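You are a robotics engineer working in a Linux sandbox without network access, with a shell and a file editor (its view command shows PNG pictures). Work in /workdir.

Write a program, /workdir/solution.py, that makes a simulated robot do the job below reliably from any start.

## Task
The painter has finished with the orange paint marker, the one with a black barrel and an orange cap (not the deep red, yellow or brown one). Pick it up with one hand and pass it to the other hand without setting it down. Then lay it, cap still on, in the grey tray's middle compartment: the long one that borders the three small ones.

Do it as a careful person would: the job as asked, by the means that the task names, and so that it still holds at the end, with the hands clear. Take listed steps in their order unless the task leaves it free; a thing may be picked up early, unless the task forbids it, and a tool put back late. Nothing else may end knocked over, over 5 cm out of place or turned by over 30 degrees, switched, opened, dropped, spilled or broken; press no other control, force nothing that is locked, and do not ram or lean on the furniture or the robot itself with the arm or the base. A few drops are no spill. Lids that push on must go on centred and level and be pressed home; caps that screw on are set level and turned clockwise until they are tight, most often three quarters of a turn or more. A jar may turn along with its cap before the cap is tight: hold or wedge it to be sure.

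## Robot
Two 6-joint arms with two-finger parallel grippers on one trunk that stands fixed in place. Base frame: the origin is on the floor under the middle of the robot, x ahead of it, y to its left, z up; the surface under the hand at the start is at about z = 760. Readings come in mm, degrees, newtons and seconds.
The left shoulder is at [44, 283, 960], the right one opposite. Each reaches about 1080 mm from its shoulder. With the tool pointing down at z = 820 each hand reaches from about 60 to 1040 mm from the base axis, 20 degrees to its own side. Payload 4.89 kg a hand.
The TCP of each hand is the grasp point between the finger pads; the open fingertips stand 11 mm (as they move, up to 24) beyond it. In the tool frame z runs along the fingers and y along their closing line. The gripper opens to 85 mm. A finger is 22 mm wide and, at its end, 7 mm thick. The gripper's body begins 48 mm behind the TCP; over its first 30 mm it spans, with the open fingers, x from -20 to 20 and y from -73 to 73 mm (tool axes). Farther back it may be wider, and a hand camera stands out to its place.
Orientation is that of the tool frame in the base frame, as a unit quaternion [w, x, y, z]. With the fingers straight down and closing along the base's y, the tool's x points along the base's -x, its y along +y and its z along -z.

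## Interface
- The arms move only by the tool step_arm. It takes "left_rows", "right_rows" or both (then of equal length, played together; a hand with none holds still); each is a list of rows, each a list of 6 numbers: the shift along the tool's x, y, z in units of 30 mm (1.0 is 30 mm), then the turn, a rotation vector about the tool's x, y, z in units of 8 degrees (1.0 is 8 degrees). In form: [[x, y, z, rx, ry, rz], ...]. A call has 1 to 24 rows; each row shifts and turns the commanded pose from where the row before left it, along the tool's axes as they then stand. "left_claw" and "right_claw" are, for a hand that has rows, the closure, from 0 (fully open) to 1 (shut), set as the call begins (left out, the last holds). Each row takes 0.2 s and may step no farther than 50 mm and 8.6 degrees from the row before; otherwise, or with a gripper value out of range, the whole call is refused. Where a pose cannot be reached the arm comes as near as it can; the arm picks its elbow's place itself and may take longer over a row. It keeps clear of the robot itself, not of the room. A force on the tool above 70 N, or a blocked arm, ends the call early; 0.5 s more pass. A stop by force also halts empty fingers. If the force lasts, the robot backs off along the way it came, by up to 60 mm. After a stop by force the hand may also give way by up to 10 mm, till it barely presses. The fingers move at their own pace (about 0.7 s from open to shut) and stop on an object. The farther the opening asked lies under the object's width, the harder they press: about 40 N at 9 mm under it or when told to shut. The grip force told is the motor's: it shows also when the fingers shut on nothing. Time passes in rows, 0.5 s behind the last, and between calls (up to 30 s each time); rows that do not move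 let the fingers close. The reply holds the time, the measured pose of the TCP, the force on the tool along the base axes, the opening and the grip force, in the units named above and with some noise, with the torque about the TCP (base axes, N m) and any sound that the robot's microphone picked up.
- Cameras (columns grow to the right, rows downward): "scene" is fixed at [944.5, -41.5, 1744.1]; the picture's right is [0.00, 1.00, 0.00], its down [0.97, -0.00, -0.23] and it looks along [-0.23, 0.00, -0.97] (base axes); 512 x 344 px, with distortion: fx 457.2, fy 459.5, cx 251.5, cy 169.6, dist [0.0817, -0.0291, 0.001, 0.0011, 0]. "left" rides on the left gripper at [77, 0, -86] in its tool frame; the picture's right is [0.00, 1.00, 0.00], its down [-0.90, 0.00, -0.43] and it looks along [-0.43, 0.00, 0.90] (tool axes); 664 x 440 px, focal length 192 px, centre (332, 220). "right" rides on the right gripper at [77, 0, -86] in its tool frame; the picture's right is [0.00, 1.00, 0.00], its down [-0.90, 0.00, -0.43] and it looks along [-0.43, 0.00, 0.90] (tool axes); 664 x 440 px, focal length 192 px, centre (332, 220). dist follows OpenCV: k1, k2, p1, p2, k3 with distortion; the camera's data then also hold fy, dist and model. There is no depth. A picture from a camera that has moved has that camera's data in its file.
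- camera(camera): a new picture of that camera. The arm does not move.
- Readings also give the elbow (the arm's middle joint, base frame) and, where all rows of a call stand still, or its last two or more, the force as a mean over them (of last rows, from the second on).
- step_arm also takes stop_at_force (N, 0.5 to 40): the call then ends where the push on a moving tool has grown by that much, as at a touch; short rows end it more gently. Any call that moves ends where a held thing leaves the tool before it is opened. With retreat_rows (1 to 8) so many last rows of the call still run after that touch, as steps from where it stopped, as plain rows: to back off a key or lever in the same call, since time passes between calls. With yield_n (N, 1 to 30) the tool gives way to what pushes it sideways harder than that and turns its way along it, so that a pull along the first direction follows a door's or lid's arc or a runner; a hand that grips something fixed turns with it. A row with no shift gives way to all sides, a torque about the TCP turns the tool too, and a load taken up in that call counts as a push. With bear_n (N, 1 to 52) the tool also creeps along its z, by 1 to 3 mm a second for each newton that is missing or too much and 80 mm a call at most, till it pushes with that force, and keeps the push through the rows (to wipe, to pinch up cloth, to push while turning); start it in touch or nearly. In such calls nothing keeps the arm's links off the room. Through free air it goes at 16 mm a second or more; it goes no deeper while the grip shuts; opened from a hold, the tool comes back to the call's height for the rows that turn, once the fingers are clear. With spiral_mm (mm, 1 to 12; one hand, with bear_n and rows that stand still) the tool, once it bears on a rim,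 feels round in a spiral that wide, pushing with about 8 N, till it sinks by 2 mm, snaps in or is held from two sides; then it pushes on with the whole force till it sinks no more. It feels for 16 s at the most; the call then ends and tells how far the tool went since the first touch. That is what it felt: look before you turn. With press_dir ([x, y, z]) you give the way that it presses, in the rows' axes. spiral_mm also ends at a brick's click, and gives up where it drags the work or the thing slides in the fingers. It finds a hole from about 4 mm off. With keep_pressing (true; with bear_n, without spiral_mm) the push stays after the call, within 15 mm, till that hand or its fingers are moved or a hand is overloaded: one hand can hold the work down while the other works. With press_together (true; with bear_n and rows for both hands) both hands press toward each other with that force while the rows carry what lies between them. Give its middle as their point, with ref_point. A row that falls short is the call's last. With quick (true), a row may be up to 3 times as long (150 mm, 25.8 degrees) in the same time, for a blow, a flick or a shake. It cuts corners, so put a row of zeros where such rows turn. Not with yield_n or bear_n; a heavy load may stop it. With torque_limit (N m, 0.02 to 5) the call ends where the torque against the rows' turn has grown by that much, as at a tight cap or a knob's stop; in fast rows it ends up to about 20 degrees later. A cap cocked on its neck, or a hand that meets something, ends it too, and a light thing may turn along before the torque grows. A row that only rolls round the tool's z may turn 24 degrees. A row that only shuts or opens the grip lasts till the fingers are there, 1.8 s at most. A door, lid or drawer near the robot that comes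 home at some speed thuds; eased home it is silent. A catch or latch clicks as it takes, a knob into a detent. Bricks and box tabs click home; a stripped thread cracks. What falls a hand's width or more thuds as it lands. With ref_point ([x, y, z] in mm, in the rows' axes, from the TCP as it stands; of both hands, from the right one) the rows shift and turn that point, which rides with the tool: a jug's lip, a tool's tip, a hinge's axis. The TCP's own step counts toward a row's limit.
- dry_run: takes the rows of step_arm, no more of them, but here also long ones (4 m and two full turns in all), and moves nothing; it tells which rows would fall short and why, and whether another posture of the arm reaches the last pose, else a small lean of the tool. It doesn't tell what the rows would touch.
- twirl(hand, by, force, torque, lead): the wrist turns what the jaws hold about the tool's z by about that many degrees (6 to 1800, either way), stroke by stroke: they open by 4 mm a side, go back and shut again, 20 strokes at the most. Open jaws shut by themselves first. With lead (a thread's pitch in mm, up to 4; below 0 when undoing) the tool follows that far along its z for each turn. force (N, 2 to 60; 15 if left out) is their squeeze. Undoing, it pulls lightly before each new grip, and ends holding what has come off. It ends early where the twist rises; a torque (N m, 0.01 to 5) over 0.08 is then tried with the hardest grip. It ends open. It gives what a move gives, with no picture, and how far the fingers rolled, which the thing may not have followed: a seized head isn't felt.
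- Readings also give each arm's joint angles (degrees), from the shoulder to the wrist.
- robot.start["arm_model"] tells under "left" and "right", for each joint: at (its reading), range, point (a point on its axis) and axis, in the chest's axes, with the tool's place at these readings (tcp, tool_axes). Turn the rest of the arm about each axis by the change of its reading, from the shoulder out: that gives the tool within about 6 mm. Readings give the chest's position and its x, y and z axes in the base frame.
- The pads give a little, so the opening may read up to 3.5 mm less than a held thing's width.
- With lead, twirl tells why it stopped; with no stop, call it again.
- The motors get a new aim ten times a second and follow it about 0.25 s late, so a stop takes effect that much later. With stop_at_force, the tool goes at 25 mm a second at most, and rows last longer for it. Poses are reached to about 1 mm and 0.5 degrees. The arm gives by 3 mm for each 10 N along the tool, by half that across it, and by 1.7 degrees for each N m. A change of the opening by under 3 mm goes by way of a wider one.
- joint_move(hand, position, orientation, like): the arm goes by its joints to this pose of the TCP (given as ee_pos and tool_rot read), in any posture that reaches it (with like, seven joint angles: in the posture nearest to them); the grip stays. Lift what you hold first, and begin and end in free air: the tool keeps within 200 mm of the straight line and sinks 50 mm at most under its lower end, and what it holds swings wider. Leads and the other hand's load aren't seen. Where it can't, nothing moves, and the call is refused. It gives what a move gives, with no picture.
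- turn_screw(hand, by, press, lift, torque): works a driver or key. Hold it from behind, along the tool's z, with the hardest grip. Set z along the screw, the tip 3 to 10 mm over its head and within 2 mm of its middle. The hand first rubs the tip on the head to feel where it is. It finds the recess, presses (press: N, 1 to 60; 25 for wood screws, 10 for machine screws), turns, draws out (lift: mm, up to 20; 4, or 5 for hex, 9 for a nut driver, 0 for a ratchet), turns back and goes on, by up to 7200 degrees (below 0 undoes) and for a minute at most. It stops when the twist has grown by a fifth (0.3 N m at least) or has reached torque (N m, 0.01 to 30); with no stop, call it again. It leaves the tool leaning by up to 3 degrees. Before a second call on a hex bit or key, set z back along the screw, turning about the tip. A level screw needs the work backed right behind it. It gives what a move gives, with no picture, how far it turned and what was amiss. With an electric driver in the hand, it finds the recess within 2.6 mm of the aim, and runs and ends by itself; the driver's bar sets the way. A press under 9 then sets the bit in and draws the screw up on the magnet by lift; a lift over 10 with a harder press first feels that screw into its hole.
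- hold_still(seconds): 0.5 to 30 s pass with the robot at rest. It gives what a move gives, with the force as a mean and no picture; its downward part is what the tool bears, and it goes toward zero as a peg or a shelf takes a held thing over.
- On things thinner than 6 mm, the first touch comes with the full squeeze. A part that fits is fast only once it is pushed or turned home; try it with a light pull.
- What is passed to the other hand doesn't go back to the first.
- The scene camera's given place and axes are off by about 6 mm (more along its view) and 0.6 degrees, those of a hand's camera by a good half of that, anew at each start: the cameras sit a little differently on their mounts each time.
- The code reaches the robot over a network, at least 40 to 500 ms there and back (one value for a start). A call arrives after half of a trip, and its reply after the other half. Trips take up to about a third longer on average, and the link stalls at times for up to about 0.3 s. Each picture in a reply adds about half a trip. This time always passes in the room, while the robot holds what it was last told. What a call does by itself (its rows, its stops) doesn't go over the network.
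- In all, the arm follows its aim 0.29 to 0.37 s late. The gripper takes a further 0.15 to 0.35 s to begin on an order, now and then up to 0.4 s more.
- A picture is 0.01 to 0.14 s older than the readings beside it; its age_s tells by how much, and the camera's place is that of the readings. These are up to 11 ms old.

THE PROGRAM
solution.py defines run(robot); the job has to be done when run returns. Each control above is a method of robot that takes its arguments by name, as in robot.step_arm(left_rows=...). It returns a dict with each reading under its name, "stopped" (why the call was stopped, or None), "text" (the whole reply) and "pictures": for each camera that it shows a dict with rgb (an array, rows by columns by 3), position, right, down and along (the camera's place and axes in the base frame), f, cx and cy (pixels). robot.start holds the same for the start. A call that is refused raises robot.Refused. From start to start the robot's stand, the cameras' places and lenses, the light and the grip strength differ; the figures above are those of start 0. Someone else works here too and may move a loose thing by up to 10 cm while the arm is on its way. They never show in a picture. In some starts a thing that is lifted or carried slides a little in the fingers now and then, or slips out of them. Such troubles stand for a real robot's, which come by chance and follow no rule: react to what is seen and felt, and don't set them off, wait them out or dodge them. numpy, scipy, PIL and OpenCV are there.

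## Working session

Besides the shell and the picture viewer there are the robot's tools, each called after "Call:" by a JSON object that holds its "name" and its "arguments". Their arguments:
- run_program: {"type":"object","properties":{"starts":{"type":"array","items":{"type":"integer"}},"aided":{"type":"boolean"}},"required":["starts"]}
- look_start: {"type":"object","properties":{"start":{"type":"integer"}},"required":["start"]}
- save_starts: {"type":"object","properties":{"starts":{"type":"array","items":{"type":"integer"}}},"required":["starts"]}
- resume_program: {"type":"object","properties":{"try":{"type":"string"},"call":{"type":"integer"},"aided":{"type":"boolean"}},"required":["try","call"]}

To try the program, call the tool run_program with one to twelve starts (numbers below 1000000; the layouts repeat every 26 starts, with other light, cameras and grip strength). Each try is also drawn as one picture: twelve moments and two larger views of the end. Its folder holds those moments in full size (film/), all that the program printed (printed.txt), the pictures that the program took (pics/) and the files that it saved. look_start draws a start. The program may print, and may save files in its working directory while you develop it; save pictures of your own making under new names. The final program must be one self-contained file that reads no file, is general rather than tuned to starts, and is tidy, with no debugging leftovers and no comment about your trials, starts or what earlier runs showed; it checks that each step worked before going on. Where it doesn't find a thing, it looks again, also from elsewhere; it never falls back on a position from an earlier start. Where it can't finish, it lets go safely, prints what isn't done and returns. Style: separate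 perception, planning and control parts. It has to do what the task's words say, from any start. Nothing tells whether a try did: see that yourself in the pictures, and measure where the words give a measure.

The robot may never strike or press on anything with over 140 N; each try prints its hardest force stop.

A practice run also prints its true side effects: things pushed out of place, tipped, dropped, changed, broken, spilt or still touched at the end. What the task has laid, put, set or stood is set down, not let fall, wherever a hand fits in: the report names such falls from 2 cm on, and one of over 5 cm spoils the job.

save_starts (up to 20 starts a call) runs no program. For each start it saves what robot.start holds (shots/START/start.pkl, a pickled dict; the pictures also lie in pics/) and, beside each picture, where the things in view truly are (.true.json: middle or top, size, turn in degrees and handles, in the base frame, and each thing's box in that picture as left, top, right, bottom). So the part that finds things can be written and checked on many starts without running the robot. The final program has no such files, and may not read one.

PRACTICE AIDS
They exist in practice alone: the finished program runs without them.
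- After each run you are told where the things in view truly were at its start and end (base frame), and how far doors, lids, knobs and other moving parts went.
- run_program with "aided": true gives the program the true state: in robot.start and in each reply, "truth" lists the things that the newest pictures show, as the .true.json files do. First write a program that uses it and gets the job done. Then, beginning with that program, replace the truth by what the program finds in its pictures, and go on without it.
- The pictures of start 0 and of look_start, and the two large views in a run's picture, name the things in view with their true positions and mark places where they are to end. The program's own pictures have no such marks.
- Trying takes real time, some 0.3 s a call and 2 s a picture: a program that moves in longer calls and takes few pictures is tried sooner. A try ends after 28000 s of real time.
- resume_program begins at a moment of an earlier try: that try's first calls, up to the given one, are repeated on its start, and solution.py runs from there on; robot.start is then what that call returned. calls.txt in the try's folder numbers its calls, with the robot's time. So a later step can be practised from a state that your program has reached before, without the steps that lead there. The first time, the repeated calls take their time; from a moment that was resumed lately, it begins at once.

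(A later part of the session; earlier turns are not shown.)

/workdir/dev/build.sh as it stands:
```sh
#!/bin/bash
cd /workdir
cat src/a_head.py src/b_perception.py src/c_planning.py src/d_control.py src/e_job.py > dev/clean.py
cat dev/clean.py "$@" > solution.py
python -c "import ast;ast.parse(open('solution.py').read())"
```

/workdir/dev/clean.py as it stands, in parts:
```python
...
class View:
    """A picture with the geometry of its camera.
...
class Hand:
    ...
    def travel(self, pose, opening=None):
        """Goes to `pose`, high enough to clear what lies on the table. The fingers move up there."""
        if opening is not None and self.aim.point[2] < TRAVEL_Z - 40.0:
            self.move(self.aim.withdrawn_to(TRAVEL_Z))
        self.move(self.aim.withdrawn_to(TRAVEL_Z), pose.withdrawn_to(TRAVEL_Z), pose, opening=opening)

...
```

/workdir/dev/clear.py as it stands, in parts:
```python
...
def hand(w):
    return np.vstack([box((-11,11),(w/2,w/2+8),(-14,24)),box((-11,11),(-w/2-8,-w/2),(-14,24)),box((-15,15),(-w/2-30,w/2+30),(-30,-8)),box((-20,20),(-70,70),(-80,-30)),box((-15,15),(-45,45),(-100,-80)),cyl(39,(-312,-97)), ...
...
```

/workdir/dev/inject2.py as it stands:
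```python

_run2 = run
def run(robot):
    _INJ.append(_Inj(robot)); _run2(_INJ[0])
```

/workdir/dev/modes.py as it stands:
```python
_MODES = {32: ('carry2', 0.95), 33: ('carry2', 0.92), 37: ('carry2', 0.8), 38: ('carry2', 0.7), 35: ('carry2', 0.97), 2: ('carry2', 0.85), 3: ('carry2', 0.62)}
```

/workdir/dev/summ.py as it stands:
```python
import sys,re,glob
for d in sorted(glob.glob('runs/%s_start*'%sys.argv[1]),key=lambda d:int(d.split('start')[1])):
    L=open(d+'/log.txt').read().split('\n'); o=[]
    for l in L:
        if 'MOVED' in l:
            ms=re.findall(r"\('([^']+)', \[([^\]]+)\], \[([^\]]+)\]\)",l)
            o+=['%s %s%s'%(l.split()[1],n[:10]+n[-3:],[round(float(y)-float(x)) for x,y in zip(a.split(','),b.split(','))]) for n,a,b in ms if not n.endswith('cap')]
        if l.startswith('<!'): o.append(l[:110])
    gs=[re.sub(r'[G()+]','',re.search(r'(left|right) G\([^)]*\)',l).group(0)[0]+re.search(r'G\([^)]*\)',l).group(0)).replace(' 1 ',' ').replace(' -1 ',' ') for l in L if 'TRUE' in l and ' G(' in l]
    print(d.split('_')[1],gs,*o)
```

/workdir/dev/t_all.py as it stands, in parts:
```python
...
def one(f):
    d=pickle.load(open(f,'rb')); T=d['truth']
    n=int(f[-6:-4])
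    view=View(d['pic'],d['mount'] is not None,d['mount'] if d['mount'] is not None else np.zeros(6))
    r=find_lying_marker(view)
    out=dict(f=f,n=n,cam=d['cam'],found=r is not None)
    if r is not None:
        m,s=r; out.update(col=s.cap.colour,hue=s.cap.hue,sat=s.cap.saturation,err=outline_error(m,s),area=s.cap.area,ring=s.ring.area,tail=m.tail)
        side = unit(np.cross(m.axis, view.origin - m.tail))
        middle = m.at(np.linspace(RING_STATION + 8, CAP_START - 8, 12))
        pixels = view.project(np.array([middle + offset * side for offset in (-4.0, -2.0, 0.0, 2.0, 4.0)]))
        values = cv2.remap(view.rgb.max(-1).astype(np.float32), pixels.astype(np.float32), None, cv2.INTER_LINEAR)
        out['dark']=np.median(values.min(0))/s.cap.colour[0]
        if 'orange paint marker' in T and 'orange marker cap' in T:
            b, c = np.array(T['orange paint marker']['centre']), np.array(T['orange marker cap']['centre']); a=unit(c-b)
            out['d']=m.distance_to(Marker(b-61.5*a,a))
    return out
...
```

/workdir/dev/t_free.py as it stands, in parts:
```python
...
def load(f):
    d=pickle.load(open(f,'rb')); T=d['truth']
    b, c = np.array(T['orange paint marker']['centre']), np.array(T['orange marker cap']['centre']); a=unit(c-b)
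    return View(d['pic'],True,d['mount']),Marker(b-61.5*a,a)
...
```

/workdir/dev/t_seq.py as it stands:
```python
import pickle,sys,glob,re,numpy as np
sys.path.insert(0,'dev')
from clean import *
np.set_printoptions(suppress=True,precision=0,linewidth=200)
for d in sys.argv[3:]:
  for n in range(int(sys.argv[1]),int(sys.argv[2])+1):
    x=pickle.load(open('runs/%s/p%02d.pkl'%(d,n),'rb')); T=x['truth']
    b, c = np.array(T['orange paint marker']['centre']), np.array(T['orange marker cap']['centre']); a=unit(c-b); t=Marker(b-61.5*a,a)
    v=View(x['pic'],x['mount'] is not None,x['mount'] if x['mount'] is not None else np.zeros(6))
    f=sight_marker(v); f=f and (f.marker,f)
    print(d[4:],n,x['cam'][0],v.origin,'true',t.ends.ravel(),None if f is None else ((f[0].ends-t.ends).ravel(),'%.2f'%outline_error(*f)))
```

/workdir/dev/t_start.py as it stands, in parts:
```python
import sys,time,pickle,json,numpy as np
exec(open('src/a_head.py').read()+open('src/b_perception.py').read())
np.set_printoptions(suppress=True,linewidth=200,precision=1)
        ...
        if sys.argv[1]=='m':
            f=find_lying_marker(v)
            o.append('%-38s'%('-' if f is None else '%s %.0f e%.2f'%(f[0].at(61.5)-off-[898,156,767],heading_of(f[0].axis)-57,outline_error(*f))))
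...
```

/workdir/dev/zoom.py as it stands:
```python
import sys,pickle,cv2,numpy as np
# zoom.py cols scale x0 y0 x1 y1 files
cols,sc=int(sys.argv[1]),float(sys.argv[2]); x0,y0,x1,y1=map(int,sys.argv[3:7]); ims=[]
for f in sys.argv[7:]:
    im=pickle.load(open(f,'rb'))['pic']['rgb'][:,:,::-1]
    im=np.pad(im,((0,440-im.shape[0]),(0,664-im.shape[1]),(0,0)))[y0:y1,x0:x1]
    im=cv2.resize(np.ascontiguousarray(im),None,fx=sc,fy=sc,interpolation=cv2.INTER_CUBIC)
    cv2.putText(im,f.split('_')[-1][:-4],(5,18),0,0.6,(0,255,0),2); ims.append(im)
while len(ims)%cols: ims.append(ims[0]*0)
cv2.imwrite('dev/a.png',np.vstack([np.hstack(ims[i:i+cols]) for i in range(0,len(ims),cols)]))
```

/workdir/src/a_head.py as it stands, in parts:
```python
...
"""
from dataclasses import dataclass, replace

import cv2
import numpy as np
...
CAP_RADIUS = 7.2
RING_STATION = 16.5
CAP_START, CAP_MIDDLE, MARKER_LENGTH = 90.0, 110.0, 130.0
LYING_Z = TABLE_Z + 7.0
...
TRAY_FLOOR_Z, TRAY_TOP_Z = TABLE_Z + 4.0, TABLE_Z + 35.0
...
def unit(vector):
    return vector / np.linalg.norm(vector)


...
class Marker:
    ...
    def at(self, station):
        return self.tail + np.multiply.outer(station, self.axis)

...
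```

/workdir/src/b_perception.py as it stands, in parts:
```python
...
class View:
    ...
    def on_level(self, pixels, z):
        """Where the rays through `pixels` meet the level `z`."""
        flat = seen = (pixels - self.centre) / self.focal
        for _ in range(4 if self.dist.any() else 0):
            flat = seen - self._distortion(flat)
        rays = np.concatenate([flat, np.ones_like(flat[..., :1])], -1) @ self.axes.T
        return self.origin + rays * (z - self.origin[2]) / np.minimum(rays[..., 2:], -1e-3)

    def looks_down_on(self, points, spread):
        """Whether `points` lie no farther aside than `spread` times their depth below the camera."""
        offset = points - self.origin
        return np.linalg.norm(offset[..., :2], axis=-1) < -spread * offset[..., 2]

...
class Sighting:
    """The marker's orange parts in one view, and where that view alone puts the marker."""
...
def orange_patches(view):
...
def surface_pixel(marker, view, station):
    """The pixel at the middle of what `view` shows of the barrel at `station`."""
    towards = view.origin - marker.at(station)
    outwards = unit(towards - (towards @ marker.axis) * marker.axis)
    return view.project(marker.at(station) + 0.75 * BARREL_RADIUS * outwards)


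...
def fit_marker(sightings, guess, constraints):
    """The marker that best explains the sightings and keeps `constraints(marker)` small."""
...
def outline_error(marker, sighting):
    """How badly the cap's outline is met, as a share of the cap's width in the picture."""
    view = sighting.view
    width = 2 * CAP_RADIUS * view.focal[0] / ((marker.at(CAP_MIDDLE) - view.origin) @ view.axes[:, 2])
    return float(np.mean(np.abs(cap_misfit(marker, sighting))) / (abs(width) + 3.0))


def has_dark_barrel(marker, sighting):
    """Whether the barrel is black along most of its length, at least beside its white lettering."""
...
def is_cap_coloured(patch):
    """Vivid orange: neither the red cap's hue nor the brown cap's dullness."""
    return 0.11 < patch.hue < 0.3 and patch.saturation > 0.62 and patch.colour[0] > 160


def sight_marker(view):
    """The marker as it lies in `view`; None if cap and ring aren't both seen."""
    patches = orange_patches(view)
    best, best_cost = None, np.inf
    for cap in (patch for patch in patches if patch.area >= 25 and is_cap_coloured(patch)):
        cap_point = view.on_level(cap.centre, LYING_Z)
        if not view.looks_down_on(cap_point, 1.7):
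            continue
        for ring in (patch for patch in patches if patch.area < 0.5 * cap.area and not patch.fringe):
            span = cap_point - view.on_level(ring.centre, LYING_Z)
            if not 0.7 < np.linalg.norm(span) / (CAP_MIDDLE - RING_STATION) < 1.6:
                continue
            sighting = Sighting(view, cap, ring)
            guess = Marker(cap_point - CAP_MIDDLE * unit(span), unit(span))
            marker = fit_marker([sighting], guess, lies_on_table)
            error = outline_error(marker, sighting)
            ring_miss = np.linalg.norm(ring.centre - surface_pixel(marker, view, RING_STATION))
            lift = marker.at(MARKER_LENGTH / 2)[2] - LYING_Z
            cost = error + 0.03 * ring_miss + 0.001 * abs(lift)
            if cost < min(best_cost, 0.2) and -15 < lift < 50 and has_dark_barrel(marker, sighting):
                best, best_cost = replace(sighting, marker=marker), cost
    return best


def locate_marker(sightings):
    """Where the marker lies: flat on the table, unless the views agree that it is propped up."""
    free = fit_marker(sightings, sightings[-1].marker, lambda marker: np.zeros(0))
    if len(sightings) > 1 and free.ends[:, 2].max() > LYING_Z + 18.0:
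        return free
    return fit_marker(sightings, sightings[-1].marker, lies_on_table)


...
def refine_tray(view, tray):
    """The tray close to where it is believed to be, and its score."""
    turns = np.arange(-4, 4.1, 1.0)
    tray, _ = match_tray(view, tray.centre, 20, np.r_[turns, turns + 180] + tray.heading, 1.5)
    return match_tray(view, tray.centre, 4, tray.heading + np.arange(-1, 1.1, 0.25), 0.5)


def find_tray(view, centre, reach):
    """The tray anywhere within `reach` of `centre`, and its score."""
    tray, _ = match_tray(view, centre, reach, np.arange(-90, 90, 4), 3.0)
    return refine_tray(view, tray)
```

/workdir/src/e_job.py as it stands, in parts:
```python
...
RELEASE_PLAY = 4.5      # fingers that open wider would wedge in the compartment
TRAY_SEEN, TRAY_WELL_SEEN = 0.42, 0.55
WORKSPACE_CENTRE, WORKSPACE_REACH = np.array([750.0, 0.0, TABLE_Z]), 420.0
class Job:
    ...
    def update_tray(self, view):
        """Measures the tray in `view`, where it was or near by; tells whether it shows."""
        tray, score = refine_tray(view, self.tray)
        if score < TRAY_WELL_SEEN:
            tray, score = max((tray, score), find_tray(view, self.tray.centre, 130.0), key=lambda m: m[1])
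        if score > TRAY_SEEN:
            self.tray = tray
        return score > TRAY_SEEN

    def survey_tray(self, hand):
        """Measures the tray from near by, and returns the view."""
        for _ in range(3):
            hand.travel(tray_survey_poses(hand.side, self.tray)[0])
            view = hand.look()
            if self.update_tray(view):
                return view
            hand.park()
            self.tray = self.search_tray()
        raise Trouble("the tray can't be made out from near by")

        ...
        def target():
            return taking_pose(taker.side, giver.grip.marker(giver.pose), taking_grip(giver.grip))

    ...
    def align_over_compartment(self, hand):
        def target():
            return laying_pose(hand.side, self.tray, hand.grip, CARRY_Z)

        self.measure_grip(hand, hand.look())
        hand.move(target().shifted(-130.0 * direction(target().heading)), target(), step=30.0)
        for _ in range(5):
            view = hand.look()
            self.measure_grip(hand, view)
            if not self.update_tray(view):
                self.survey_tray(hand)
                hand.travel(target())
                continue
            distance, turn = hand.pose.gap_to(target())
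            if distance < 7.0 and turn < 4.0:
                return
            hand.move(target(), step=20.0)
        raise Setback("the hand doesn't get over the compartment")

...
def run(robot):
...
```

View /workdir/dev/a.png

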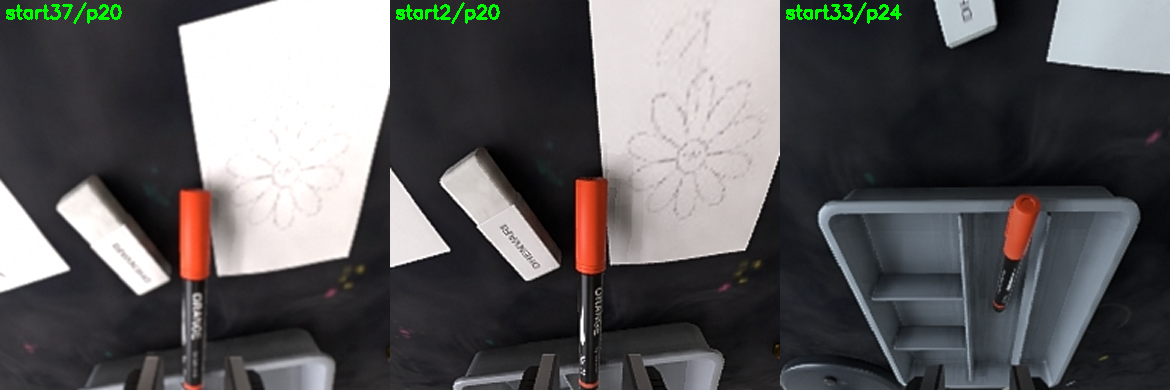

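```bash
cd /workdir && python - <<'E'
p='src/b_perception.py'; s=open(p).read()
old=s[s.index('def sight_marker'):s.index('def locate_marker')]
new='''def marker_through(view, cap, ring):
    """A marker that fits between two patches, each end on the table or the tray's rim; or None."""
    for cap_z, ring_z in product((LYING_Z, TRAY_TOP_Z + CAP_RADIUS), repeat=2):
        cap_point = view.on_level(cap.centre, cap_z)
        span = cap_point - view.on_level(ring.centre, ring_z)
        if 0.7 < np.linalg.norm(span) / (CAP_MIDDLE - RING_STATION) < 1.3:
            return Marker(cap_point - CAP_MIDDLE * unit(span), unit(span))
    return None


def sight_marker(view):
    """The marker as it lies in `view`; None if cap and ring aren't both seen."""
    patches = orange_patches(view)
    caps = [patch for patch in patches if patch.area >= 25 and is_cap_coloured(patch)
            and view.looks_down_on(view.on_level(patch.centre, LYING_Z), 1.7)]
    best, best_cost = None, 0.2
    for cap, ring in product(caps, patches):
        guess = marker_through(view, cap, ring)
        if guess is None or ring.fringe or ring.area > 0.5 * cap.area:
            continue
        sighting = Sighting(view, cap, ring)
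        marker = fit_marker([sighting], guess, lies_on_table)
        ring_miss = np.linalg.norm(ring.centre - surface_pixel(marker, view, RING_STATION))
        lift = marker.at(MARKER_LENGTH / 2)[2] - LYING_Z
        cost = outline_error(marker, sighting) + 0.03 * ring_miss + 0.001 * abs(lift)
        if cost < best_cost and -15 < lift < 50 and has_dark_barrel(marker, sighting):
            best, best_cost = replace(sighting, marker=marker), cost
    return best


'''
s=s.replace(old,new); open(p,'w').write(s)
p='src/a_head.py'; s=open(p).read()
s=s.replace("from dataclasses import dataclass, replace\n","from dataclasses import dataclass, replace\nfrom itertools import product\n"); open(p,'w').write(s)
p='src/e_job.py'; s=open(p).read()
old=s[s.index('        tray, score = refine_tray(view, self.tray)'):s.index('    def survey_tray')]
new='''        matches = [refine_tray(view, self.tray), find_tray(view, self.tray.centre, 130.0)]
        tray, score = max(matches, key=lambda match: match[1])
        if score > TRAY_WELL_SEEN:
            self.tray = tray
        return score > TRAY_WELL_SEEN

'''
s=s.replace(old,new)
s=s.replace("TRAY_SEEN, TRAY_WELL_SEEN = 0.42, 0.55","TRAY_SEEN, TRAY_WELL_SEEN = 0.42, 0.5")
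s=s.replace('''                hand.travel(target())
                continue
''','''                hand.travel(target())
                return
''')
open(p,'w').write(s)
E
dev/build.sh dev/starts.py dev/modes.py dev/inject.py dev/log.py dev/inject2.py
python dev/t_free.py 013 015 016 017 | cut -c1-130| grep -v "lies\|none \[True, True" ; sed -i 's/r=find_lying_marker(view)/r=sight_marker(view); r=r and (r.marker,r)/; s/m.distance_to/m.level_distance_to/' dev/t_all.py;  python dev/t_all.py 013 014 | cut -c1-110; sed -i 's/f=find_lying_marker(v)/f=sight_marker(v); f=f and (f.marker,f)/' dev/t_start.py; python dev/t_start.py m | awk '{print $2}' | grep -c '^-$'
```

```text
015_start23 home [16, 17] [766. 768.] err [ 3.  1.  0.  0. -0.] free [ 3.  1.  0.  0. -0.] 0.056
015_start24 home [18, 19] [767. 769.] err [ 0. -3.  1. -0. -3.] free [ 0. -4.  1. -0. -3.] 0.025
015_start25 home [18, 19] [800. 768.] err [ 2. -2. -0. -1. -1.] free [ 2. -2. -0. -1. -1.] 0.024
015_start26 home [19, 20] [770. 772.] err [-2. -5.  5.  2. -6.] free [-2. -5.  5.  2. -6.] 0.080
016_start32 home [19, 20] [771. 805.] err [-1. -1.  1.  0. -2.] free [-1. -1.  1.  0. -2.] 0.021
016_start32 [16, 17] none [False, True]
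016_start33 home [19, 20] [769. 807.] err [ 1. -3.  2. -1. -1.] free [ 1. -3.  2. -1. -1.] 0.015
016_start33 [16, 17] none [False, True]
016_start34 home [19, 20] [772. 815.] err [-2. -1.  0. -0.  0.] free [-2. -1.  0. -0.  0.] 0.014
016_start35 home [19, 20] [770. 772.] err [ -4. -13.   2.   3.  -9.] free [ -3. -19.   2.   3. -10.] 0.115
017_start2 home [19, 20] [808. 766.] err [ 0. -1. -0. -0. -1.] free [ 0. -1. -0. -0. -1.] 0.037
017_start32 home [18, 19] [770. 806.] err [-0. -3.  1.  0. -2.] free [-0. -3.  1.  0. -2.] 0.024
017_start33 home [18, 19] [770. 806.] err [-0. -1.  2. -2.  0.] free [-0. -1.  2. -2.  0.] 0.027
017_start37 home [19, 20] [806. 766.] err [ 1.  1.  0.  1. -2.] free [ 1.  1.  0.  1. -2.] 0.023
[ 43.  63. 228.]
1 9 24 R 200-243 hue 0.19-0.21 sat>0.76 err<0.09 dark<0.08 ring>20 d<5.5
2 5 24 R 194-212 hue 0.18-0.21 sat>0.77 err<0.09 dark<0.07 ring>25 d<5.6
3 15 24 R 191-248 hue 0.19-0.22 sat>0.77 err<0.16 dark<0.15 ring>40 d<12.2
4 0 24
5 0 24
6 0 24
7 24 24 R 227-251 hue 0.18-0.23 sat>0.72 err<0.06 dark<0.21 ring>14 d<15.3
8 24 24 R 226-252 hue 0.18-0.23 sat>0.72 err<0.06 dark<0.21 ring>14 d<15.3
9 0 24
10 24 24 R 200-254 hue 0.19-0.25 sat>0.67 err<0.05 dark<0.15 ring>34 d<2.6
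11 24 24 R 209-254 hue 0.20-0.23 sat>0.70 err<0.06 dark<0.15 ring>43 d<2.2
12 3 24 R 225-246 hue 0.19-0.21 sat>0.79 err<0.18 dark<0.13 ring>8 d<3.2
13 0 24
14 0 24
15 2 24 R 243-253 hue 0.21-0.22 sat>0.77 err<0.02 dark<0.17 ring>27 d<3.4
16 2 24 R 219-247 hue 0.20-0.20 sat>0.83 err<0.06 dark<0.19 ring>5 d<11.9
17 24 24 R 199-250 hue 0.18-0.21 sat>0.82 err<0.07 dark<0.17 ring>19 d<13.2
18 2 2 R 200-226 hue 0.20-0.20 sat>0.83 err<0.05 dark<0.17 ring>25 d<8.2
0
```

```bash
cd /workdir && cat > dev/modes.py <<'E'
_MODES = {37: ('carry2', 0.8), 2: ('carry2', 0.85), 33: ('carry2', 0.92), 4: ('carry', 0.05), 5: ('carry', 0.16), 6: ('carry', 0.4)}
E
dev/build.sh dev/starts.py dev/modes.py dev/inject.py dev/log.py dev/inject2.py
```

```text
(no output)
```

Call:
{"name": "run_program", "arguments": {"starts": [37,2,33,4,5,6], "aided": true}}

```text
start 37: the program ran to its end; ended at 147 s after 86 calls; force stops 0; side effects: none; picture: runs/018_start37/film.png
truly, at the start (base frame, mm): orange paint marker middle [798.0, 106.0, 767.0], turned -123.0 degrees; tray top [860.0, -144.0, 764.0], turned 0.0 degrees; title card middle [625.0, -275.0, 762.0]; ink pad middle [660.0, -425.0, 768.0], turned -90.0 degrees; eraser middle [650.0, -170.0, 766.0], turned -164.0 degrees; wooden stamp middle [785.0, -465.0, 791.0], turned -10.0 degrees; drawing pencil middle [520.0, -200.0, 764.0], turned -90.0 degrees; paper test strip middle [712.0, 119.0, 761.0]; pink marker cap middle [728.0, 261.0, 768.0], turned 147.0 degrees; pink paint marker middle [756.0, 211.0, 766.0], turned -110.0 degrees; daisy sketch card middle [640.0, -85.0, 762.0]; ruler middle [450.0, -200.0, 761.0], turned -90.0 degrees; marker tray middle [860.0, -160.0, 777.0], turned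 0.0 degrees; white paint marker middle [708.0, 349.0, 768.0], turned -155.0 degrees; plum paint marker middle [694.0, 362.0, 767.0], turned -125.0 degrees; yellow paint marker middle [793.0, 156.0, 767.0], turned -123.0 degrees
truly, at the end (base frame, mm): orange paint marker middle [842.0, -146.0, 771.0], turned -90.0 degrees; tray top [860.0, -145.0, 764.0], turned 0.0 degrees; drawing pencil middle [520.0, -200.0, 764.0], turned -90.0 degrees; title card middle [625.0, -275.0, 762.0]; ruler middle [450.0, -200.0, 761.0], turned -90.0 degrees; ink pad middle [660.0, -425.0, 768.0], turned -90.0 degrees; plum paint marker middle [694.0, 362.0, 767.0], turned -125.0 degrees; white paint marker middle [708.0, 349.0, 768.0], turned -155.0 degrees; eraser middle [650.0, -171.0, 766.0], turned -167.0 degrees; stained backing sheet middle [726.0, 330.0, 760.0]; pink marker cap middle [728.0, 261.0, 768.0], turned 147.0 degrees; flower painting middle [768.0, 334.0, 762.0]; pink paint marker middle [756.0, 211.0, 766.0], turned -110.0 degrees; daisy sketch card middle [640.0, -85.0, 762.0]; paper test strip middle [712.0, 119.0, 761.0]; wooden stamp middle [785.0, -465.0, 791.0], turned -10.0 degrees
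truly, parts that move: desk lamp switch slides from 0 (shut) to 2 (open) mm: -0 at the start, -0 to -0 on the way, -0 at the end
start 37 mode carry2 0.8
Trying again, as the marker slipped out of the right hand.
Done: the orange marker lies in the tray's middle compartment.
calls 83 pics 25 cpu 9 clock 146.7

start 2: the program ran to its end; ended at 150 s after 87 calls; force stops 0; side effects: none; picture: runs/018_start2/film.png
truly, at the start (base frame, mm): orange paint marker middle [848.0, 156.0, 767.0], turned -123.0 degrees; tray top [910.0, -94.0, 764.0], turned 0.0 degrees; plum paint marker middle [744.0, 412.0, 767.0], turned -125.0 degrees; pink marker cap middle [778.0, 311.0, 768.0], turned 147.0 degrees; white paint marker middle [758.0, 399.0, 768.0], turned -155.0 degrees; ruler middle [500.0, -150.0, 761.0], turned -90.0 degrees; drawing pencil middle [570.0, -150.0, 764.0], turned -90.0 degrees; stained backing sheet middle [776.0, 380.0, 760.0]; pink paint marker middle [806.0, 261.0, 766.0], turned -110.0 degrees; white marker cap middle [775.0, 444.0, 769.0], turned -155.0 degrees; plum marker cap middle [763.0, 457.0, 769.0], turned -126.0 degrees; paper test strip middle [762.0, 169.0, 761.0]; flower painting middle [818.0, 384.0, 762.0]; title card middle [675.0, -225.0, 762.0]; yellow paint marker middle [843.0, 206.0, 767.0], turned -123.0 degrees; eraser middle [700.0, -120.0, 766.0], turned -164.0 degrees
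truly, at the end (base frame, mm): orange paint marker middle [893.0, -96.0, 771.0], turned -91.0 degrees; tray top [910.0, -95.0, 764.0], turned 0.0 degrees; ruler middle [500.0, -150.0, 761.0], turned -90.0 degrees; ink pad middle [710.0, -375.0, 768.0], turned -90.0 degrees; drawing pencil middle [570.0, -150.0, 764.0], turned -90.0 degrees; title card middle [675.0, -225.0, 762.0]; plum paint marker middle [744.0, 412.0, 767.0], turned -125.0 degrees; white paint marker middle [758.0, 399.0, 768.0], turned -155.0 degrees; pink marker cap middle [778.0, 311.0, 768.0], turned 147.0 degrees; stained backing sheet middle [776.0, 380.0, 760.0]; eraser middle [700.0, -120.0, 766.0], turned -164.0 degrees; plum marker cap middle [763.0, 457.0, 769.0], turned -126.0 degrees; white marker cap middle [775.0, 444.0, 769.0], turned -155.0 degrees; paper test strip middle [762.0, 169.0, 761.0]; pink paint marker middle [806.0, 261.0, 766.0], turned -110.0 degrees; flower painting middle [818.0, 384.0, 762.0]
truly, parts that move: desk lamp switch slides from 0 (shut) to 2 (open) mm: -0 at the start, -0 to -0 on the way, -0 at the end
start 2 mode carry2 0.85
Trying again, as the marker slipped out of the right hand.
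Done: the orange marker lies in the tray's middle compartment.
calls 84 pics 25 cpu 11 clock 149.7

start 33: the program ran to its end; ended at 222 s after 163 calls; force stops 0; side effects: none; picture: runs/018_start33/film.png
truly, at the start (base frame, mm): orange paint marker middle [848.0, 156.0, 767.0], turned -123.0 degrees; tray top [910.0, -94.0, 764.0], turned 0.0 degrees; title card middle [675.0, -225.0, 762.0]; ink pad middle [710.0, -375.0, 768.0], turned -90.0 degrees; eraser middle [700.0, -120.0, 766.0], turned -164.0 degrees; drawing pencil middle [570.0, -150.0, 764.0], turned -90.0 degrees; wooden stamp middle [835.0, -415.0, 791.0], turned -10.0 degrees; ruler middle [500.0, -150.0, 761.0], turned -90.0 degrees; paper test strip middle [762.0, 169.0, 761.0]; pink marker cap middle [778.0, 311.0, 768.0], turned 147.0 degrees; pink paint marker middle [806.0, 261.0, 766.0], turned -110.0 degrees; white paint marker middle [758.0, 399.0, 768.0], turned -155.0 degrees; daisy sketch card middle [690.0, -35.0, 762.0]; yellow paint marker middle [843.0, 206.0, 767.0], turned -123.0 degrees; plum paint marker middle [744.0, 412.0, 767.0], turned -125.0 degrees; stained backing sheet middle [776.0, 380.0, 760.0]
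truly, at the end (base frame, mm): orange paint marker middle [894.0, -93.0, 771.0], turned -90.0 degrees; tray top [911.0, -93.0, 764.0], turned 0.0 degrees; ruler middle [500.0, -150.0, 761.0], turned -90.0 degrees; drawing pencil middle [570.0, -150.0, 764.0], turned -90.0 degrees; ink pad middle [710.0, -375.0, 768.0], turned -90.0 degrees; title card middle [675.0, -225.0, 762.0]; plum paint marker middle [744.0, 412.0, 767.0], turned -125.0 degrees; white paint marker middle [758.0, 399.0, 768.0], turned -155.0 degrees; pink marker cap middle [778.0, 311.0, 768.0], turned 147.0 degrees; stained backing sheet middle [776.0, 380.0, 760.0]; eraser middle [700.0, -120.0, 766.0], turned -164.0 degrees; plum marker cap middle [763.0, 457.0, 769.0], turned -126.0 degrees; white marker cap middle [775.0, 444.0, 769.0], turned -155.0 degrees; paper test strip middle [762.0, 169.0, 761.0]; pink paint marker middle [806.0, 261.0, 766.0], turned -110.0 degrees; flower painting middle [818.0, 384.0, 762.0]
truly, parts that move: desk lamp switch slides from 0 (shut) to 2 (open) mm: -0 at the start, -0 to -0 on the way, -0 at the end
start 33 mode carry2 0.92
Trying again, as the marker slipped out of the right hand.
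Trying again, as something is in the fingers' way.
Trying again, as something is in the fingers' way.
Trying again, as something is in the fingers' way.
Trying again, as something is in the fingers' way.
Trying again, as the marker isn't where it was seen.
Trying again, as the marker isn't where it was seen.
Trying again, as the marker isn't where it was seen.
Done: the orange marker lies in the tray's middle compartment.
calls 160 pics 53 cpu 22 clock 222.4

start 4: the program ran to its end; ended at 171 s after 91 calls; force stops 0; side effects: none; picture: runs/018_start4/film.png
truly, at the start (base frame, mm): orange paint marker middle [848.0, 106.0, 767.0], turned -123.0 degrees; tray top [910.0, -144.0, 764.0], turned 0.0 degrees; pink marker cap middle [778.0, 261.0, 768.0], turned 147.0 degrees; paper test strip middle [762.0, 119.0, 761.0]; pink paint marker middle [806.0, 211.0, 766.0], turned -110.0 degrees; plum paint marker middle [744.0, 362.0, 767.0], turned -125.0 degrees; white paint marker middle [758.0, 349.0, 768.0], turned -155.0 degrees; ruler middle [500.0, -200.0, 761.0], turned -90.0 degrees; drawing pencil middle [570.0, -200.0, 764.0], turned -90.0 degrees; stained backing sheet middle [776.0, 330.0, 760.0]; yellow paint marker middle [843.0, 156.0, 767.0], turned -123.0 degrees; flower painting middle [818.0, 334.0, 762.0]; white marker cap middle [775.0, 394.0, 769.0], turned -155.0 degrees; plum marker cap middle [763.0, 407.0, 769.0], turned -126.0 degrees; yellow marker cap middle [870.0, 196.0, 767.0], turned -123.0 degrees; red paint marker middle [875.0, 175.0, 767.0], turned -126.0 degrees
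truly, at the end (base frame, mm): orange paint marker middle [893.0, -148.0, 771.0], turned -90.0 degrees; tray top [910.0, -144.0, 764.0], turned 0.0 degrees; ruler middle [500.0, -200.0, 761.0], turned -90.0 degrees; drawing pencil middle [570.0, -200.0, 764.0], turned -90.0 degrees; title card middle [675.0, -275.0, 762.0]; ink pad middle [710.0, -425.0, 768.0], turned -90.0 degrees; plum paint marker middle [744.0, 362.0, 767.0], turned -125.0 degrees; white paint marker middle [758.0, 349.0, 768.0], turned -155.0 degrees; eraser middle [700.0, -170.0, 766.0], turned -164.0 degrees; plum marker cap middle [763.0, 407.0, 769.0], turned -126.0 degrees; stained backing sheet middle [776.0, 330.0, 760.0]; pink marker cap middle [778.0, 261.0, 768.0], turned 147.0 degrees; white marker cap middle [775.0, 394.0, 769.0], turned -155.0 degrees; daisy sketch card middle [690.0, -85.0, 762.0]; flower painting middle [818.0, 334.0, 762.0]; dark blue marker cap middle [792.0, 478.0, 767.0], turned -37.0 degrees
truly, parts that move: desk lamp switch slides from 0 (shut) to 2 (open) mm: -0 at the start, -0 to -0 on the way, -0 at the end
start 4 mode carry 0.05
Trying again, as the marker slipped out of the left hand.
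Trying again, as the marker isn't where it was seen.
Done: the orange marker lies in the tray's middle compartment.
calls 88 pics 26 cpu 9 clock 171.3

start 5: the program ran to its end; ended at 142 s after 81 calls; force stops 0; side effects: none; picture: runs/018_start5/film.png
truly, at the start (base frame, mm): orange paint marker middle [898.0, 156.0, 767.0], turned -123.0 degrees; tray top [960.0, -94.0, 764.0], turned 0.0 degrees; title card middle [725.0, -225.0, 762.0]; drawing pencil middle [620.0, -150.0, 764.0], turned -90.0 degrees; ruler middle [550.0, -150.0, 761.0], turned -90.0 degrees; ink pad middle [760.0, -375.0, 768.0], turned -90.0 degrees; eraser middle [750.0, -120.0, 766.0], turned -164.0 degrees; plum paint marker middle [794.0, 412.0, 767.0], turned -125.0 degrees; white paint marker middle [808.0, 399.0, 768.0], turned -155.0 degrees; pink marker cap middle [828.0, 311.0, 768.0], turned 147.0 degrees; stained backing sheet middle [826.0, 380.0, 760.0]; plum marker cap middle [813.0, 457.0, 769.0], turned -126.0 degrees; white marker cap middle [825.0, 444.0, 769.0], turned -155.0 degrees; pink paint marker middle [856.0, 261.0, 766.0], turned -110.0 degrees; paper test strip middle [812.0, 169.0, 761.0]; daisy sketch card middle [740.0, -35.0, 762.0]
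truly, at the end (base frame, mm): orange paint marker middle [943.0, -96.0, 771.0], turned -90.0 degrees; tray top [960.0, -95.0, 764.0], turned 0.0 degrees; ruler middle [550.0, -150.0, 761.0], turned -90.0 degrees; drawing pencil middle [620.0, -150.0, 764.0], turned -90.0 degrees; ink pad middle [760.0, -375.0, 768.0], turned -90.0 degrees; title card middle [725.0, -225.0, 762.0]; plum paint marker middle [794.0, 412.0, 767.0], turned -125.0 degrees; white paint marker middle [808.0, 399.0, 768.0], turned -155.0 degrees; pink marker cap middle [828.0, 311.0, 768.0], turned 147.0 degrees; eraser middle [750.0, -120.0, 766.0], turned -164.0 degrees; stained backing sheet middle [826.0, 380.0, 760.0]; plum marker cap middle [813.0, 457.0, 769.0], turned -126.0 degrees; white marker cap middle [825.0, 444.0, 769.0], turned -155.0 degrees; paper test strip middle [812.0, 169.0, 761.0]; pink paint marker middle [856.0, 261.0, 766.0], turned -110.0 degrees; flower painting middle [868.0, 384.0, 762.0]
truly, parts that move: desk lamp switch slides from 0 (shut) to 2 (open) mm: -0 at the start, -0 to -0 on the way, -0 at the end
start 5 mode carry 0.16
Trying again, as the marker slipped out of the left hand.
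Done: the orange marker lies in the tray's middle compartment.
calls 78 pics 22 cpu 8 clock 141.7

start 6: the program ran to its end; ended at 145 s after 84 calls; force stops 0; side effects: none; picture: runs/018_start6/film.png
truly, at the start (base frame, mm): orange paint marker middle [798.0, 106.0, 767.0], turned -123.0 degrees; tray top [860.0, -144.0, 764.0], turned 0.0 degrees; title card middle [625.0, -275.0, 762.0]; drawing pencil middle [520.0, -200.0, 764.0], turned -90.0 degrees; eraser middle [650.0, -170.0, 766.0], turned -164.0 degrees; ruler middle [450.0, -200.0, 761.0], turned -90.0 degrees; ink pad middle [660.0, -425.0, 768.0], turned -90.0 degrees; daisy sketch card middle [640.0, -85.0, 762.0]; paper test strip middle [712.0, 119.0, 761.0]; pink marker cap middle [728.0, 261.0, 768.0], turned 147.0 degrees; pink paint marker middle [756.0, 211.0, 766.0], turned -110.0 degrees; yellow paint marker middle [793.0, 156.0, 767.0], turned -123.0 degrees; white paint marker middle [708.0, 349.0, 768.0], turned -155.0 degrees; plum paint marker middle [694.0, 362.0, 767.0], turned -125.0 degrees; stained backing sheet middle [726.0, 330.0, 760.0]; wooden stamp middle [785.0, -465.0, 791.0], turned -10.0 degrees
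truly, at the end (base frame, mm): orange paint marker middle [842.0, -148.0, 771.0], turned 88.0 degrees; tray top [860.0, -145.0, 764.0], turned 0.0 degrees; drawing pencil middle [520.0, -200.0, 764.0], turned -90.0 degrees; title card middle [625.0, -275.0, 762.0]; ruler middle [450.0, -200.0, 761.0], turned -90.0 degrees; ink pad middle [660.0, -425.0, 768.0], turned -90.0 degrees; plum paint marker middle [694.0, 362.0, 767.0], turned -125.0 degrees; white paint marker middle [708.0, 349.0, 768.0], turned -155.0 degrees; eraser middle [650.0, -170.0, 766.0], turned -164.0 degrees; plum marker cap middle [713.0, 407.0, 769.0], turned -126.0 degrees; stained backing sheet middle [726.0, 330.0, 760.0]; pink marker cap middle [728.0, 261.0, 768.0], turned 147.0 degrees; white marker cap middle [725.0, 394.0, 769.0], turned -155.0 degrees; flower painting middle [768.0, 334.0, 762.0]; dark blue marker cap middle [742.0, 478.0, 767.0], turned -37.0 degrees; pink paint marker middle [756.0, 211.0, 766.0], turned -110.0 degrees
truly, parts that move: desk lamp switch slides from 0 (shut) to 2 (open) mm: -0 at the start, -0 to -0 on the way, -0 at the end
start 6 mode carry 0.4
Trying again, as the marker slipped out of the left hand.
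Done: the orange marker lies in the tray's middle compartment.
calls 81 pics 23 cpu 8 clock 145.2
```

```bash
cd /workdir && for s in 33 4; do python - <<E
import re,subprocess
L=open('runs/018_start$s/log.txt').read()
ps=[int(re.findall(r'cam \w+ p(\d+)',L[:m.start()])[-1]) for m in re.finditer('<!  home_in',L)]
print(ps)
for p in ps[:2]: print(subprocess.run(['python','dev/t_seq.py',str(p-1),str(p),'018_start$s'],capture_output=True,text=True).stdout[:400])
subprocess.run(['cp','runs/018_start$s/p%02d.pkl'%ps[0],'dev/x_$s.pkl'])
E
done; python dev/t_one.py dev/x_33.pkl dev/x_4.pkl | cut -c1-130; python dev/zoom.py 2 2 202 20 462 280 dev/x_33.pkl dev/x_4.pkl; python dev/summ.py 018 | cut -c1-700
```

```text
[35, 39, 43]
start33 34 r [ 735.  -78. 1003.] true [909. -90. 770. 784. -84. 806.] (array([ 12.,  -5.,  -8.,   8.,   0., -38.]), '0.09')
start33 35 r [719. -79. 897.] true [909. -90. 770. 784. -84. 806.] None

start33 38 r [ 736.  -77. 1003.] true [909. -90. 770. 784. -84. 806.] (array([ 12.,  -5.,  -8.,   8.,   1., -38.]), '0.09')
start33 39 r [721. -77. 897.] true [909. -90. 770. 784. -84. 806.] None

[24]
start4 23 r [ 790. -147.  956.] true [ 954. -147.  771.  825. -149.  771.] (array([ 2., -2., -3.,  2., -2., -4.]), '0.02')
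start4 24 r [ 781. -149.  905.] true [ 954. -147.  771.  825. -149.  771.] None

start2 ['ls13.6 l-0.1 d5.5', 'ls13.7 l-0.1 d5.5', 'rs69.4 l23.9 d9.5', 'rs68.3 l12.3 d7.6', 'rs68.4 l13.0 d7.6'] #50 daisy sketard[-7, 4, -1] #78 orange paiker[1, -1, -10]
start4 ['ls12.2 l9.3 d8.2', 'ls12.2 l9.3 d8.3', 'rs67.5 l23.7 d10.0', 'rs67.0 l24.1 d8.8'] #73 orange paiker[1, -2, -8] <!  home_in Setback("the marker isn't where it was seen")
start5 ['ls15.7 l-0.1 d5.2', 'ls15.8 l-0.1 d5.2', 'rs70.6 l24.9 d8.4', 'rs70.1 l24.4 d8.4'] #30 orange paiker[2, -1, 0] #72 orange paiker[0, -1, -7]
start6 ['ls13.9 l-0.0 d5.3', 'ls14.0 l-0.0 d5.3', 'rs69.1 l25.5 d8.9', 'rs67.0 l25.5 d7.6'] #75 orange paiker[1, -3, -5]
start33 ['ls15.4 l-0.4 d5.5', 'ls15.5 l-0.4 d5.6', 'rs71.6 l23.5 d10.3', 'rs110.6 l12.6 d4.8', 'rs111.2 l12.5 d4.6', 'rs110.8 l12.3 d4.6'] <!  grasp Setback("something is in the fingers' way") <!  grasp Setback("something is in the fingers' way") <!  grasp Setback("something is in the fingers' way") <!  grasp Setback("something is in the fingers' way") <!  home_in Setback("the marker isn't where it was seen") <!  home_in Setback("the marker isn't where it was seen") <!  home_in Setback("the marker isn't where it was seen") #154 orange paiker[0, 0, -5]
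start37 ['ls16.0 l-0.8 d4.7', 'ls16.1 l-0.8 d4.7', 'rs71.6 l24.9 d8.8', 'rs68.8 l11.5 d11.9', 'rs67.8 l11.8 d11.4'] #77 orange paiker[1, -1, -9]
```

View /workdir/dev/a.png

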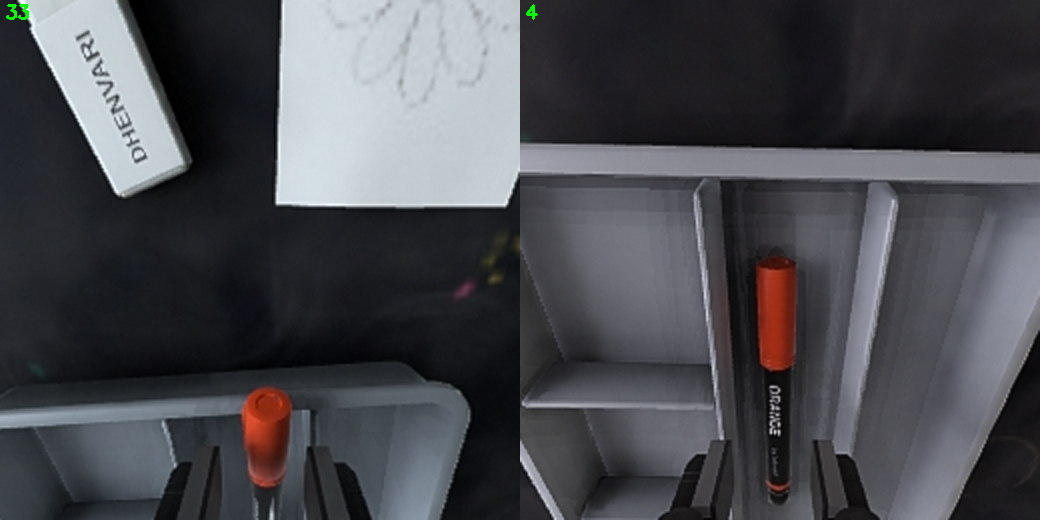

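```bash
cd /workdir && cat > dev/t_col.py <<'E'
import pickle,sys,glob,collections,numpy as np
sys.path.insert(0,'dev')
from clean import *
from multiprocessing import Pool
np.set_printoptions(suppress=True,precision=2,linewidth=200)
def one(f):
    d=pickle.load(open(f,'rb')); T=d['truth']; out=[]
    v=View(d['pic'],d['mount'] is not None,d['mount'] if d['mount'] is not None else np.zeros(6))
    P=[p for p in orange_patches(v) if p.area>=25]
    for p in P:
        pt=v.on_level(p.centre,LYING_Z)
        if not v.looks_down_on(pt,1.7): continue
        name='other'; best=25 if d['cam']=='scene' else 14
        for k,t in T.items():
            if not k.endswith('cap'): continue
            c=np.array(t['centre'],float); dist=np.linalg.norm(v.on_level(p.centre,c[2])-c)
            if dist<best: best,name=dist,k
        if name=='orange marker cap' and T[name]['centre'][2]>780: name='held'
        elif name=='orange marker cap' and T[name]['centre'][1]<0: name='orange in tray'
        out.append((name,p.fringe,p.colour[0],p.hue,p.saturation,p.area,f,p.centre))
    return out
if __name__=='__main__':
    fs=sorted(sum([glob.glob('runs/%s_start*/p*.pkl'%r) for r in sys.argv[1:]],[]))
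    R=sum(Pool(2).map(one,fs),[]); pickle.dump(R,open('dev/col.pkl','wb'))
    G=collections.defaultdict(list)
    for r in R: G[r[0],r[1]].append(r[2:6])
    for k,v in sorted(G.items()):
        v=np.array(v); q=np.percentile(v,[0,2,50,98,100],axis=0).T
        print(k,len(v),'R',q[0].round(),'hue',q[1],'sat',q[2],'area',q[3][[0,2,4]])
E
python dev/t_col.py 013 015 016 017 018
```

```text
('held', np.False_) 313 R [134. 148. 234. 254. 254.] hue [0.15 0.17 0.2  0.25 0.3 ] sat [0.7  0.73 0.8  0.87 0.88] area [  76.  852. 2638.]
('orange in tray', np.False_) 228 R [153. 168. 225. 253. 254.] hue [0.16 0.17 0.2  0.24 0.25] sat [0.68 0.73 0.81 0.85 0.86] area [  79.   493.5 2077. ]
('orange marker cap', np.False_) 266 R [177. 203. 241. 254. 255.] hue [0.17 0.18 0.21 0.24 0.27] sat [0.56 0.68 0.76 0.81 0.82] area [ 57. 279. 441.]
('orange marker cap', np.True_) 3 R [240. 240. 241. 250. 250.] hue [0.22 0.22 0.22 0.23 0.23] sat [0.65 0.65 0.75 0.77 0.77] area [163. 285. 331.]
('other', np.False_) 1253 R [ 46.  66. 166. 247. 255.] hue [0.09 0.13 0.2  0.31 0.38] sat [0.31 0.35 0.61 0.85 0.9 ] area [ 25.  50. 312.]
('other', np.True_) 535 R [ 32.  50. 230. 249. 251.] hue [0.07 0.09 0.22 0.32 0.34] sat [0.32 0.33 0.76 0.86 0.87] area [ 25.  47. 159.]
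('red marker cap', np.True_) 1 R [122. 122. 122. 122. 122.] hue [0.11 0.11 0.11 0.11 0.11] sat [0.65 0.65 0.65 0.65 0.65] area [27. 27. 27.]
```

```bash
cd /workdir && python - <<'E'
import json,glob,pickle,sys,collections,numpy as np
sys.path.insert(0,'dev')
from clean import *
np.set_printoptions(suppress=True,precision=2,linewidth=200)
R=pickle.load(open('dev/col.pkl','rb'))
G=collections.defaultdict(list); cache={}
for r in R:
    if r[0]!='other' or r[5]<60: continue
    f=r[6]
    if f not in cache:
        d=pickle.load(open(f,'rb')); cache={f:(View(d['pic'],d['mount'] is not None,d['mount'] if d['mount'] is not None else np.zeros(6)),d['truth'])}
    v,T=cache[f]
    if 'tray' not in T and 'marker tray' not in T: continue
    tc=np.array(T['marker tray']['centre']) if 'marker tray' in T else None
    if tc is None: continue
    p=v.on_level(r[7],LYING_Z)-tc+[960,-110,0]
    G[tuple((p[:2]/40).round().astype(int)*40)].append(r[2:6])
for k,v in sorted(G.items()):
    if len(v)<6: continue
    v=np.array(v); q=np.percentile(v,[0,50,100],axis=0).T
    print(tuple(map(int,k)),len(v),'R',q[0].round(),'hue',q[1],'sat',q[2],'area',q[3])
for f in glob.glob('shots/*/pics/*.true.json'):
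    t=[x for x in json.load(open(f))['things'] if 'brown' in x['name'] or 'red m' in x['name']]
    if len(t)>1: print(f,[(x['name'],x.get('centre') or x.get('middle')) for x in t]); break
E
python dev/zoom.py 1 2 150 80 600 330 runs/013_start1/p10.pkl
```

```text
(840, -120) 16 R [221. 244. 247.] hue [0.18 0.24 0.27] sat [0.62 0.64 0.7 ] area [ 61. 118. 126.]
(840, -80) 11 R [229. 234. 238.] hue [0.2  0.24 0.25] sat [0.69 0.7  0.71] area [87. 91. 96.]
(840, 120) 8 R [100. 184. 237.] hue [0.15 0.2  0.22] sat [0.61 0.69 0.84] area [61. 68. 75.]
(880, -120) 11 R [228. 236. 237.] hue [0.17 0.2  0.22] sat [0.6  0.63 0.66] area [69. 72. 75.]
(880, -80) 10 R [229. 235. 237.] hue [0.18 0.21 0.24] sat [0.56 0.59 0.62] area [60.  63.5 70. ]
(880, -40) 11 R [170. 179. 195.] hue [0.14 0.19 0.21] sat [0.6  0.63 0.66] area [65. 69. 75.]
(880, 120) 107 R [126. 182. 248.] hue [0.14 0.19 0.24] sat [0.56 0.74 0.86] area [60. 66. 86.]
(880, 360) 9 R [215. 232. 243.] hue [0.22 0.23 0.23] sat [0.8  0.82 0.85] area [ 60.  65. 125.]
(920, 200) 18 R [233. 246. 250.] hue [0.2  0.21 0.23] sat [0.72 0.76 0.78] area [118. 150. 195.]
(1040, -560) 17 R [172. 174. 174.] hue [0.14 0.15 0.19] sat [0.6  0.62 0.63] area [69. 70. 72.]
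(1040, 200) 22 R [110. 113. 114.] hue [0.24 0.25 0.28] sat [0.6  0.61 0.65] area [ 78.  84. 153.]
(1040, 240) 157 R [ 86. 117. 148.] hue [0.23 0.26 0.3 ] sat [0.6  0.64 0.67] area [ 78. 154. 312.]
(1120, -520) 14 R [217. 218. 218.] hue [0.28 0.29 0.3 ] sat [0.73 0.74 0.74] area [60. 63. 64.]
```

View /workdir/dev/a.png

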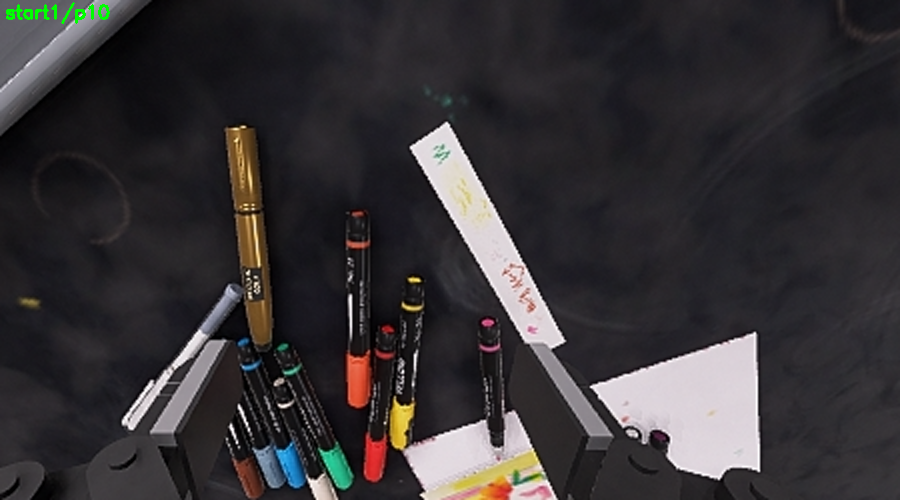

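```bash
cd /workdir && python - <<'E'
import json,glob,pickle,sys,collections,numpy as np
sys.path.insert(0,'dev')
from clean import *
np.set_printoptions(suppress=True,precision=2,linewidth=200)
R=pickle.load(open('dev/col.pkl','rb'))
O=[];B=[]; cache={}
for r in R:
    if r[0].startswith('orange'): O.append(r[2:6]); continue
    if r[0]!='other': continue
    f=r[6]
    if f not in cache:
        d=pickle.load(open(f,'rb')); cache={f:(View(d['pic'],d['mount'] is not None,d['mount'] if d['mount'] is not None else np.zeros(6)),d['truth'])}
    v,T=cache[f]
    if 'marker tray' not in T: continue
    p=v.on_level(r[7],LYING_Z)-np.array(T['marker tray']['centre'])+[960,-110,0]
    if abs(p[0]-1040)<35 and abs(p[1]-230)<35: B.append(r[2:6])
# also the 40 start pictures
for s in range(40):
    d=pickle.load(open(f'shots/{s}/start.pkl','rb'))
    t=[x for x in json.load(open(f'shots/{s}/pics/000_scene.true.json'))['things'] if x['name']=='tray'][0]['top']
    off=np.array([t[0]-960,t[1]+94,0])
    for c in ('scene','left'):
        v=View(d['pictures'][c],c!='scene')
        for q in orange_patches(v):
            if q.area<25: continue
            p=v.on_level(q.centre,LYING_Z)-off
            if abs(p[0]-1040)<35 and abs(p[1]-230)<35: B.append((q.colour[0],q.hue,q.saturation,q.area))
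            if abs(p[0]-924)<20 and abs(p[1]-197)<20 and not q.fringe: O.append((q.colour[0],q.hue,q.saturation,q.area))
for n,A in (('orange',O),('brown',B)):
    A=np.array(A); P=[0,0.5,2,50,98,99.5,100]
    print(n,len(A),'\n chroma',np.percentile(A[:,0]*A[:,2],P),'\n lin',np.percentile(A[:,0]/1000+A[:,2],P),'\n sat',np.percentile(A[:,2],P),'\n R',np.percentile(A[:,0],P),'\n hue',np.percentile(A[:,1],P))
E
```

```text
orange 573 
 chroma [125.   132.62 140.96 180.3  204.99 206.15 212.28] 
 lin [0.8  0.9  0.93 1.01 1.07 1.07 1.09] 
 sat [0.56 0.66 0.69 0.78 0.84 0.85 0.86] 
 R [153.   161.86 175.72 236.   254.   254.   255.  ] 
 hue [0.16 0.17 0.17 0.21 0.24 0.25 0.27]
brown 238 
 chroma [47.95 49.   49.81 71.84 86.03 88.72 92.58] 
 lin [0.59 0.61 0.62 0.75 0.78 0.78 0.78] 
 sat [0.49 0.5  0.52 0.63 0.66 0.66 0.67] 
 R [ 85.5   88.19  91.37 113.   135.13 141.07 147.5 ] 
 hue [0.2  0.21 0.22 0.26 0.29 0.3  0.3 ]
```

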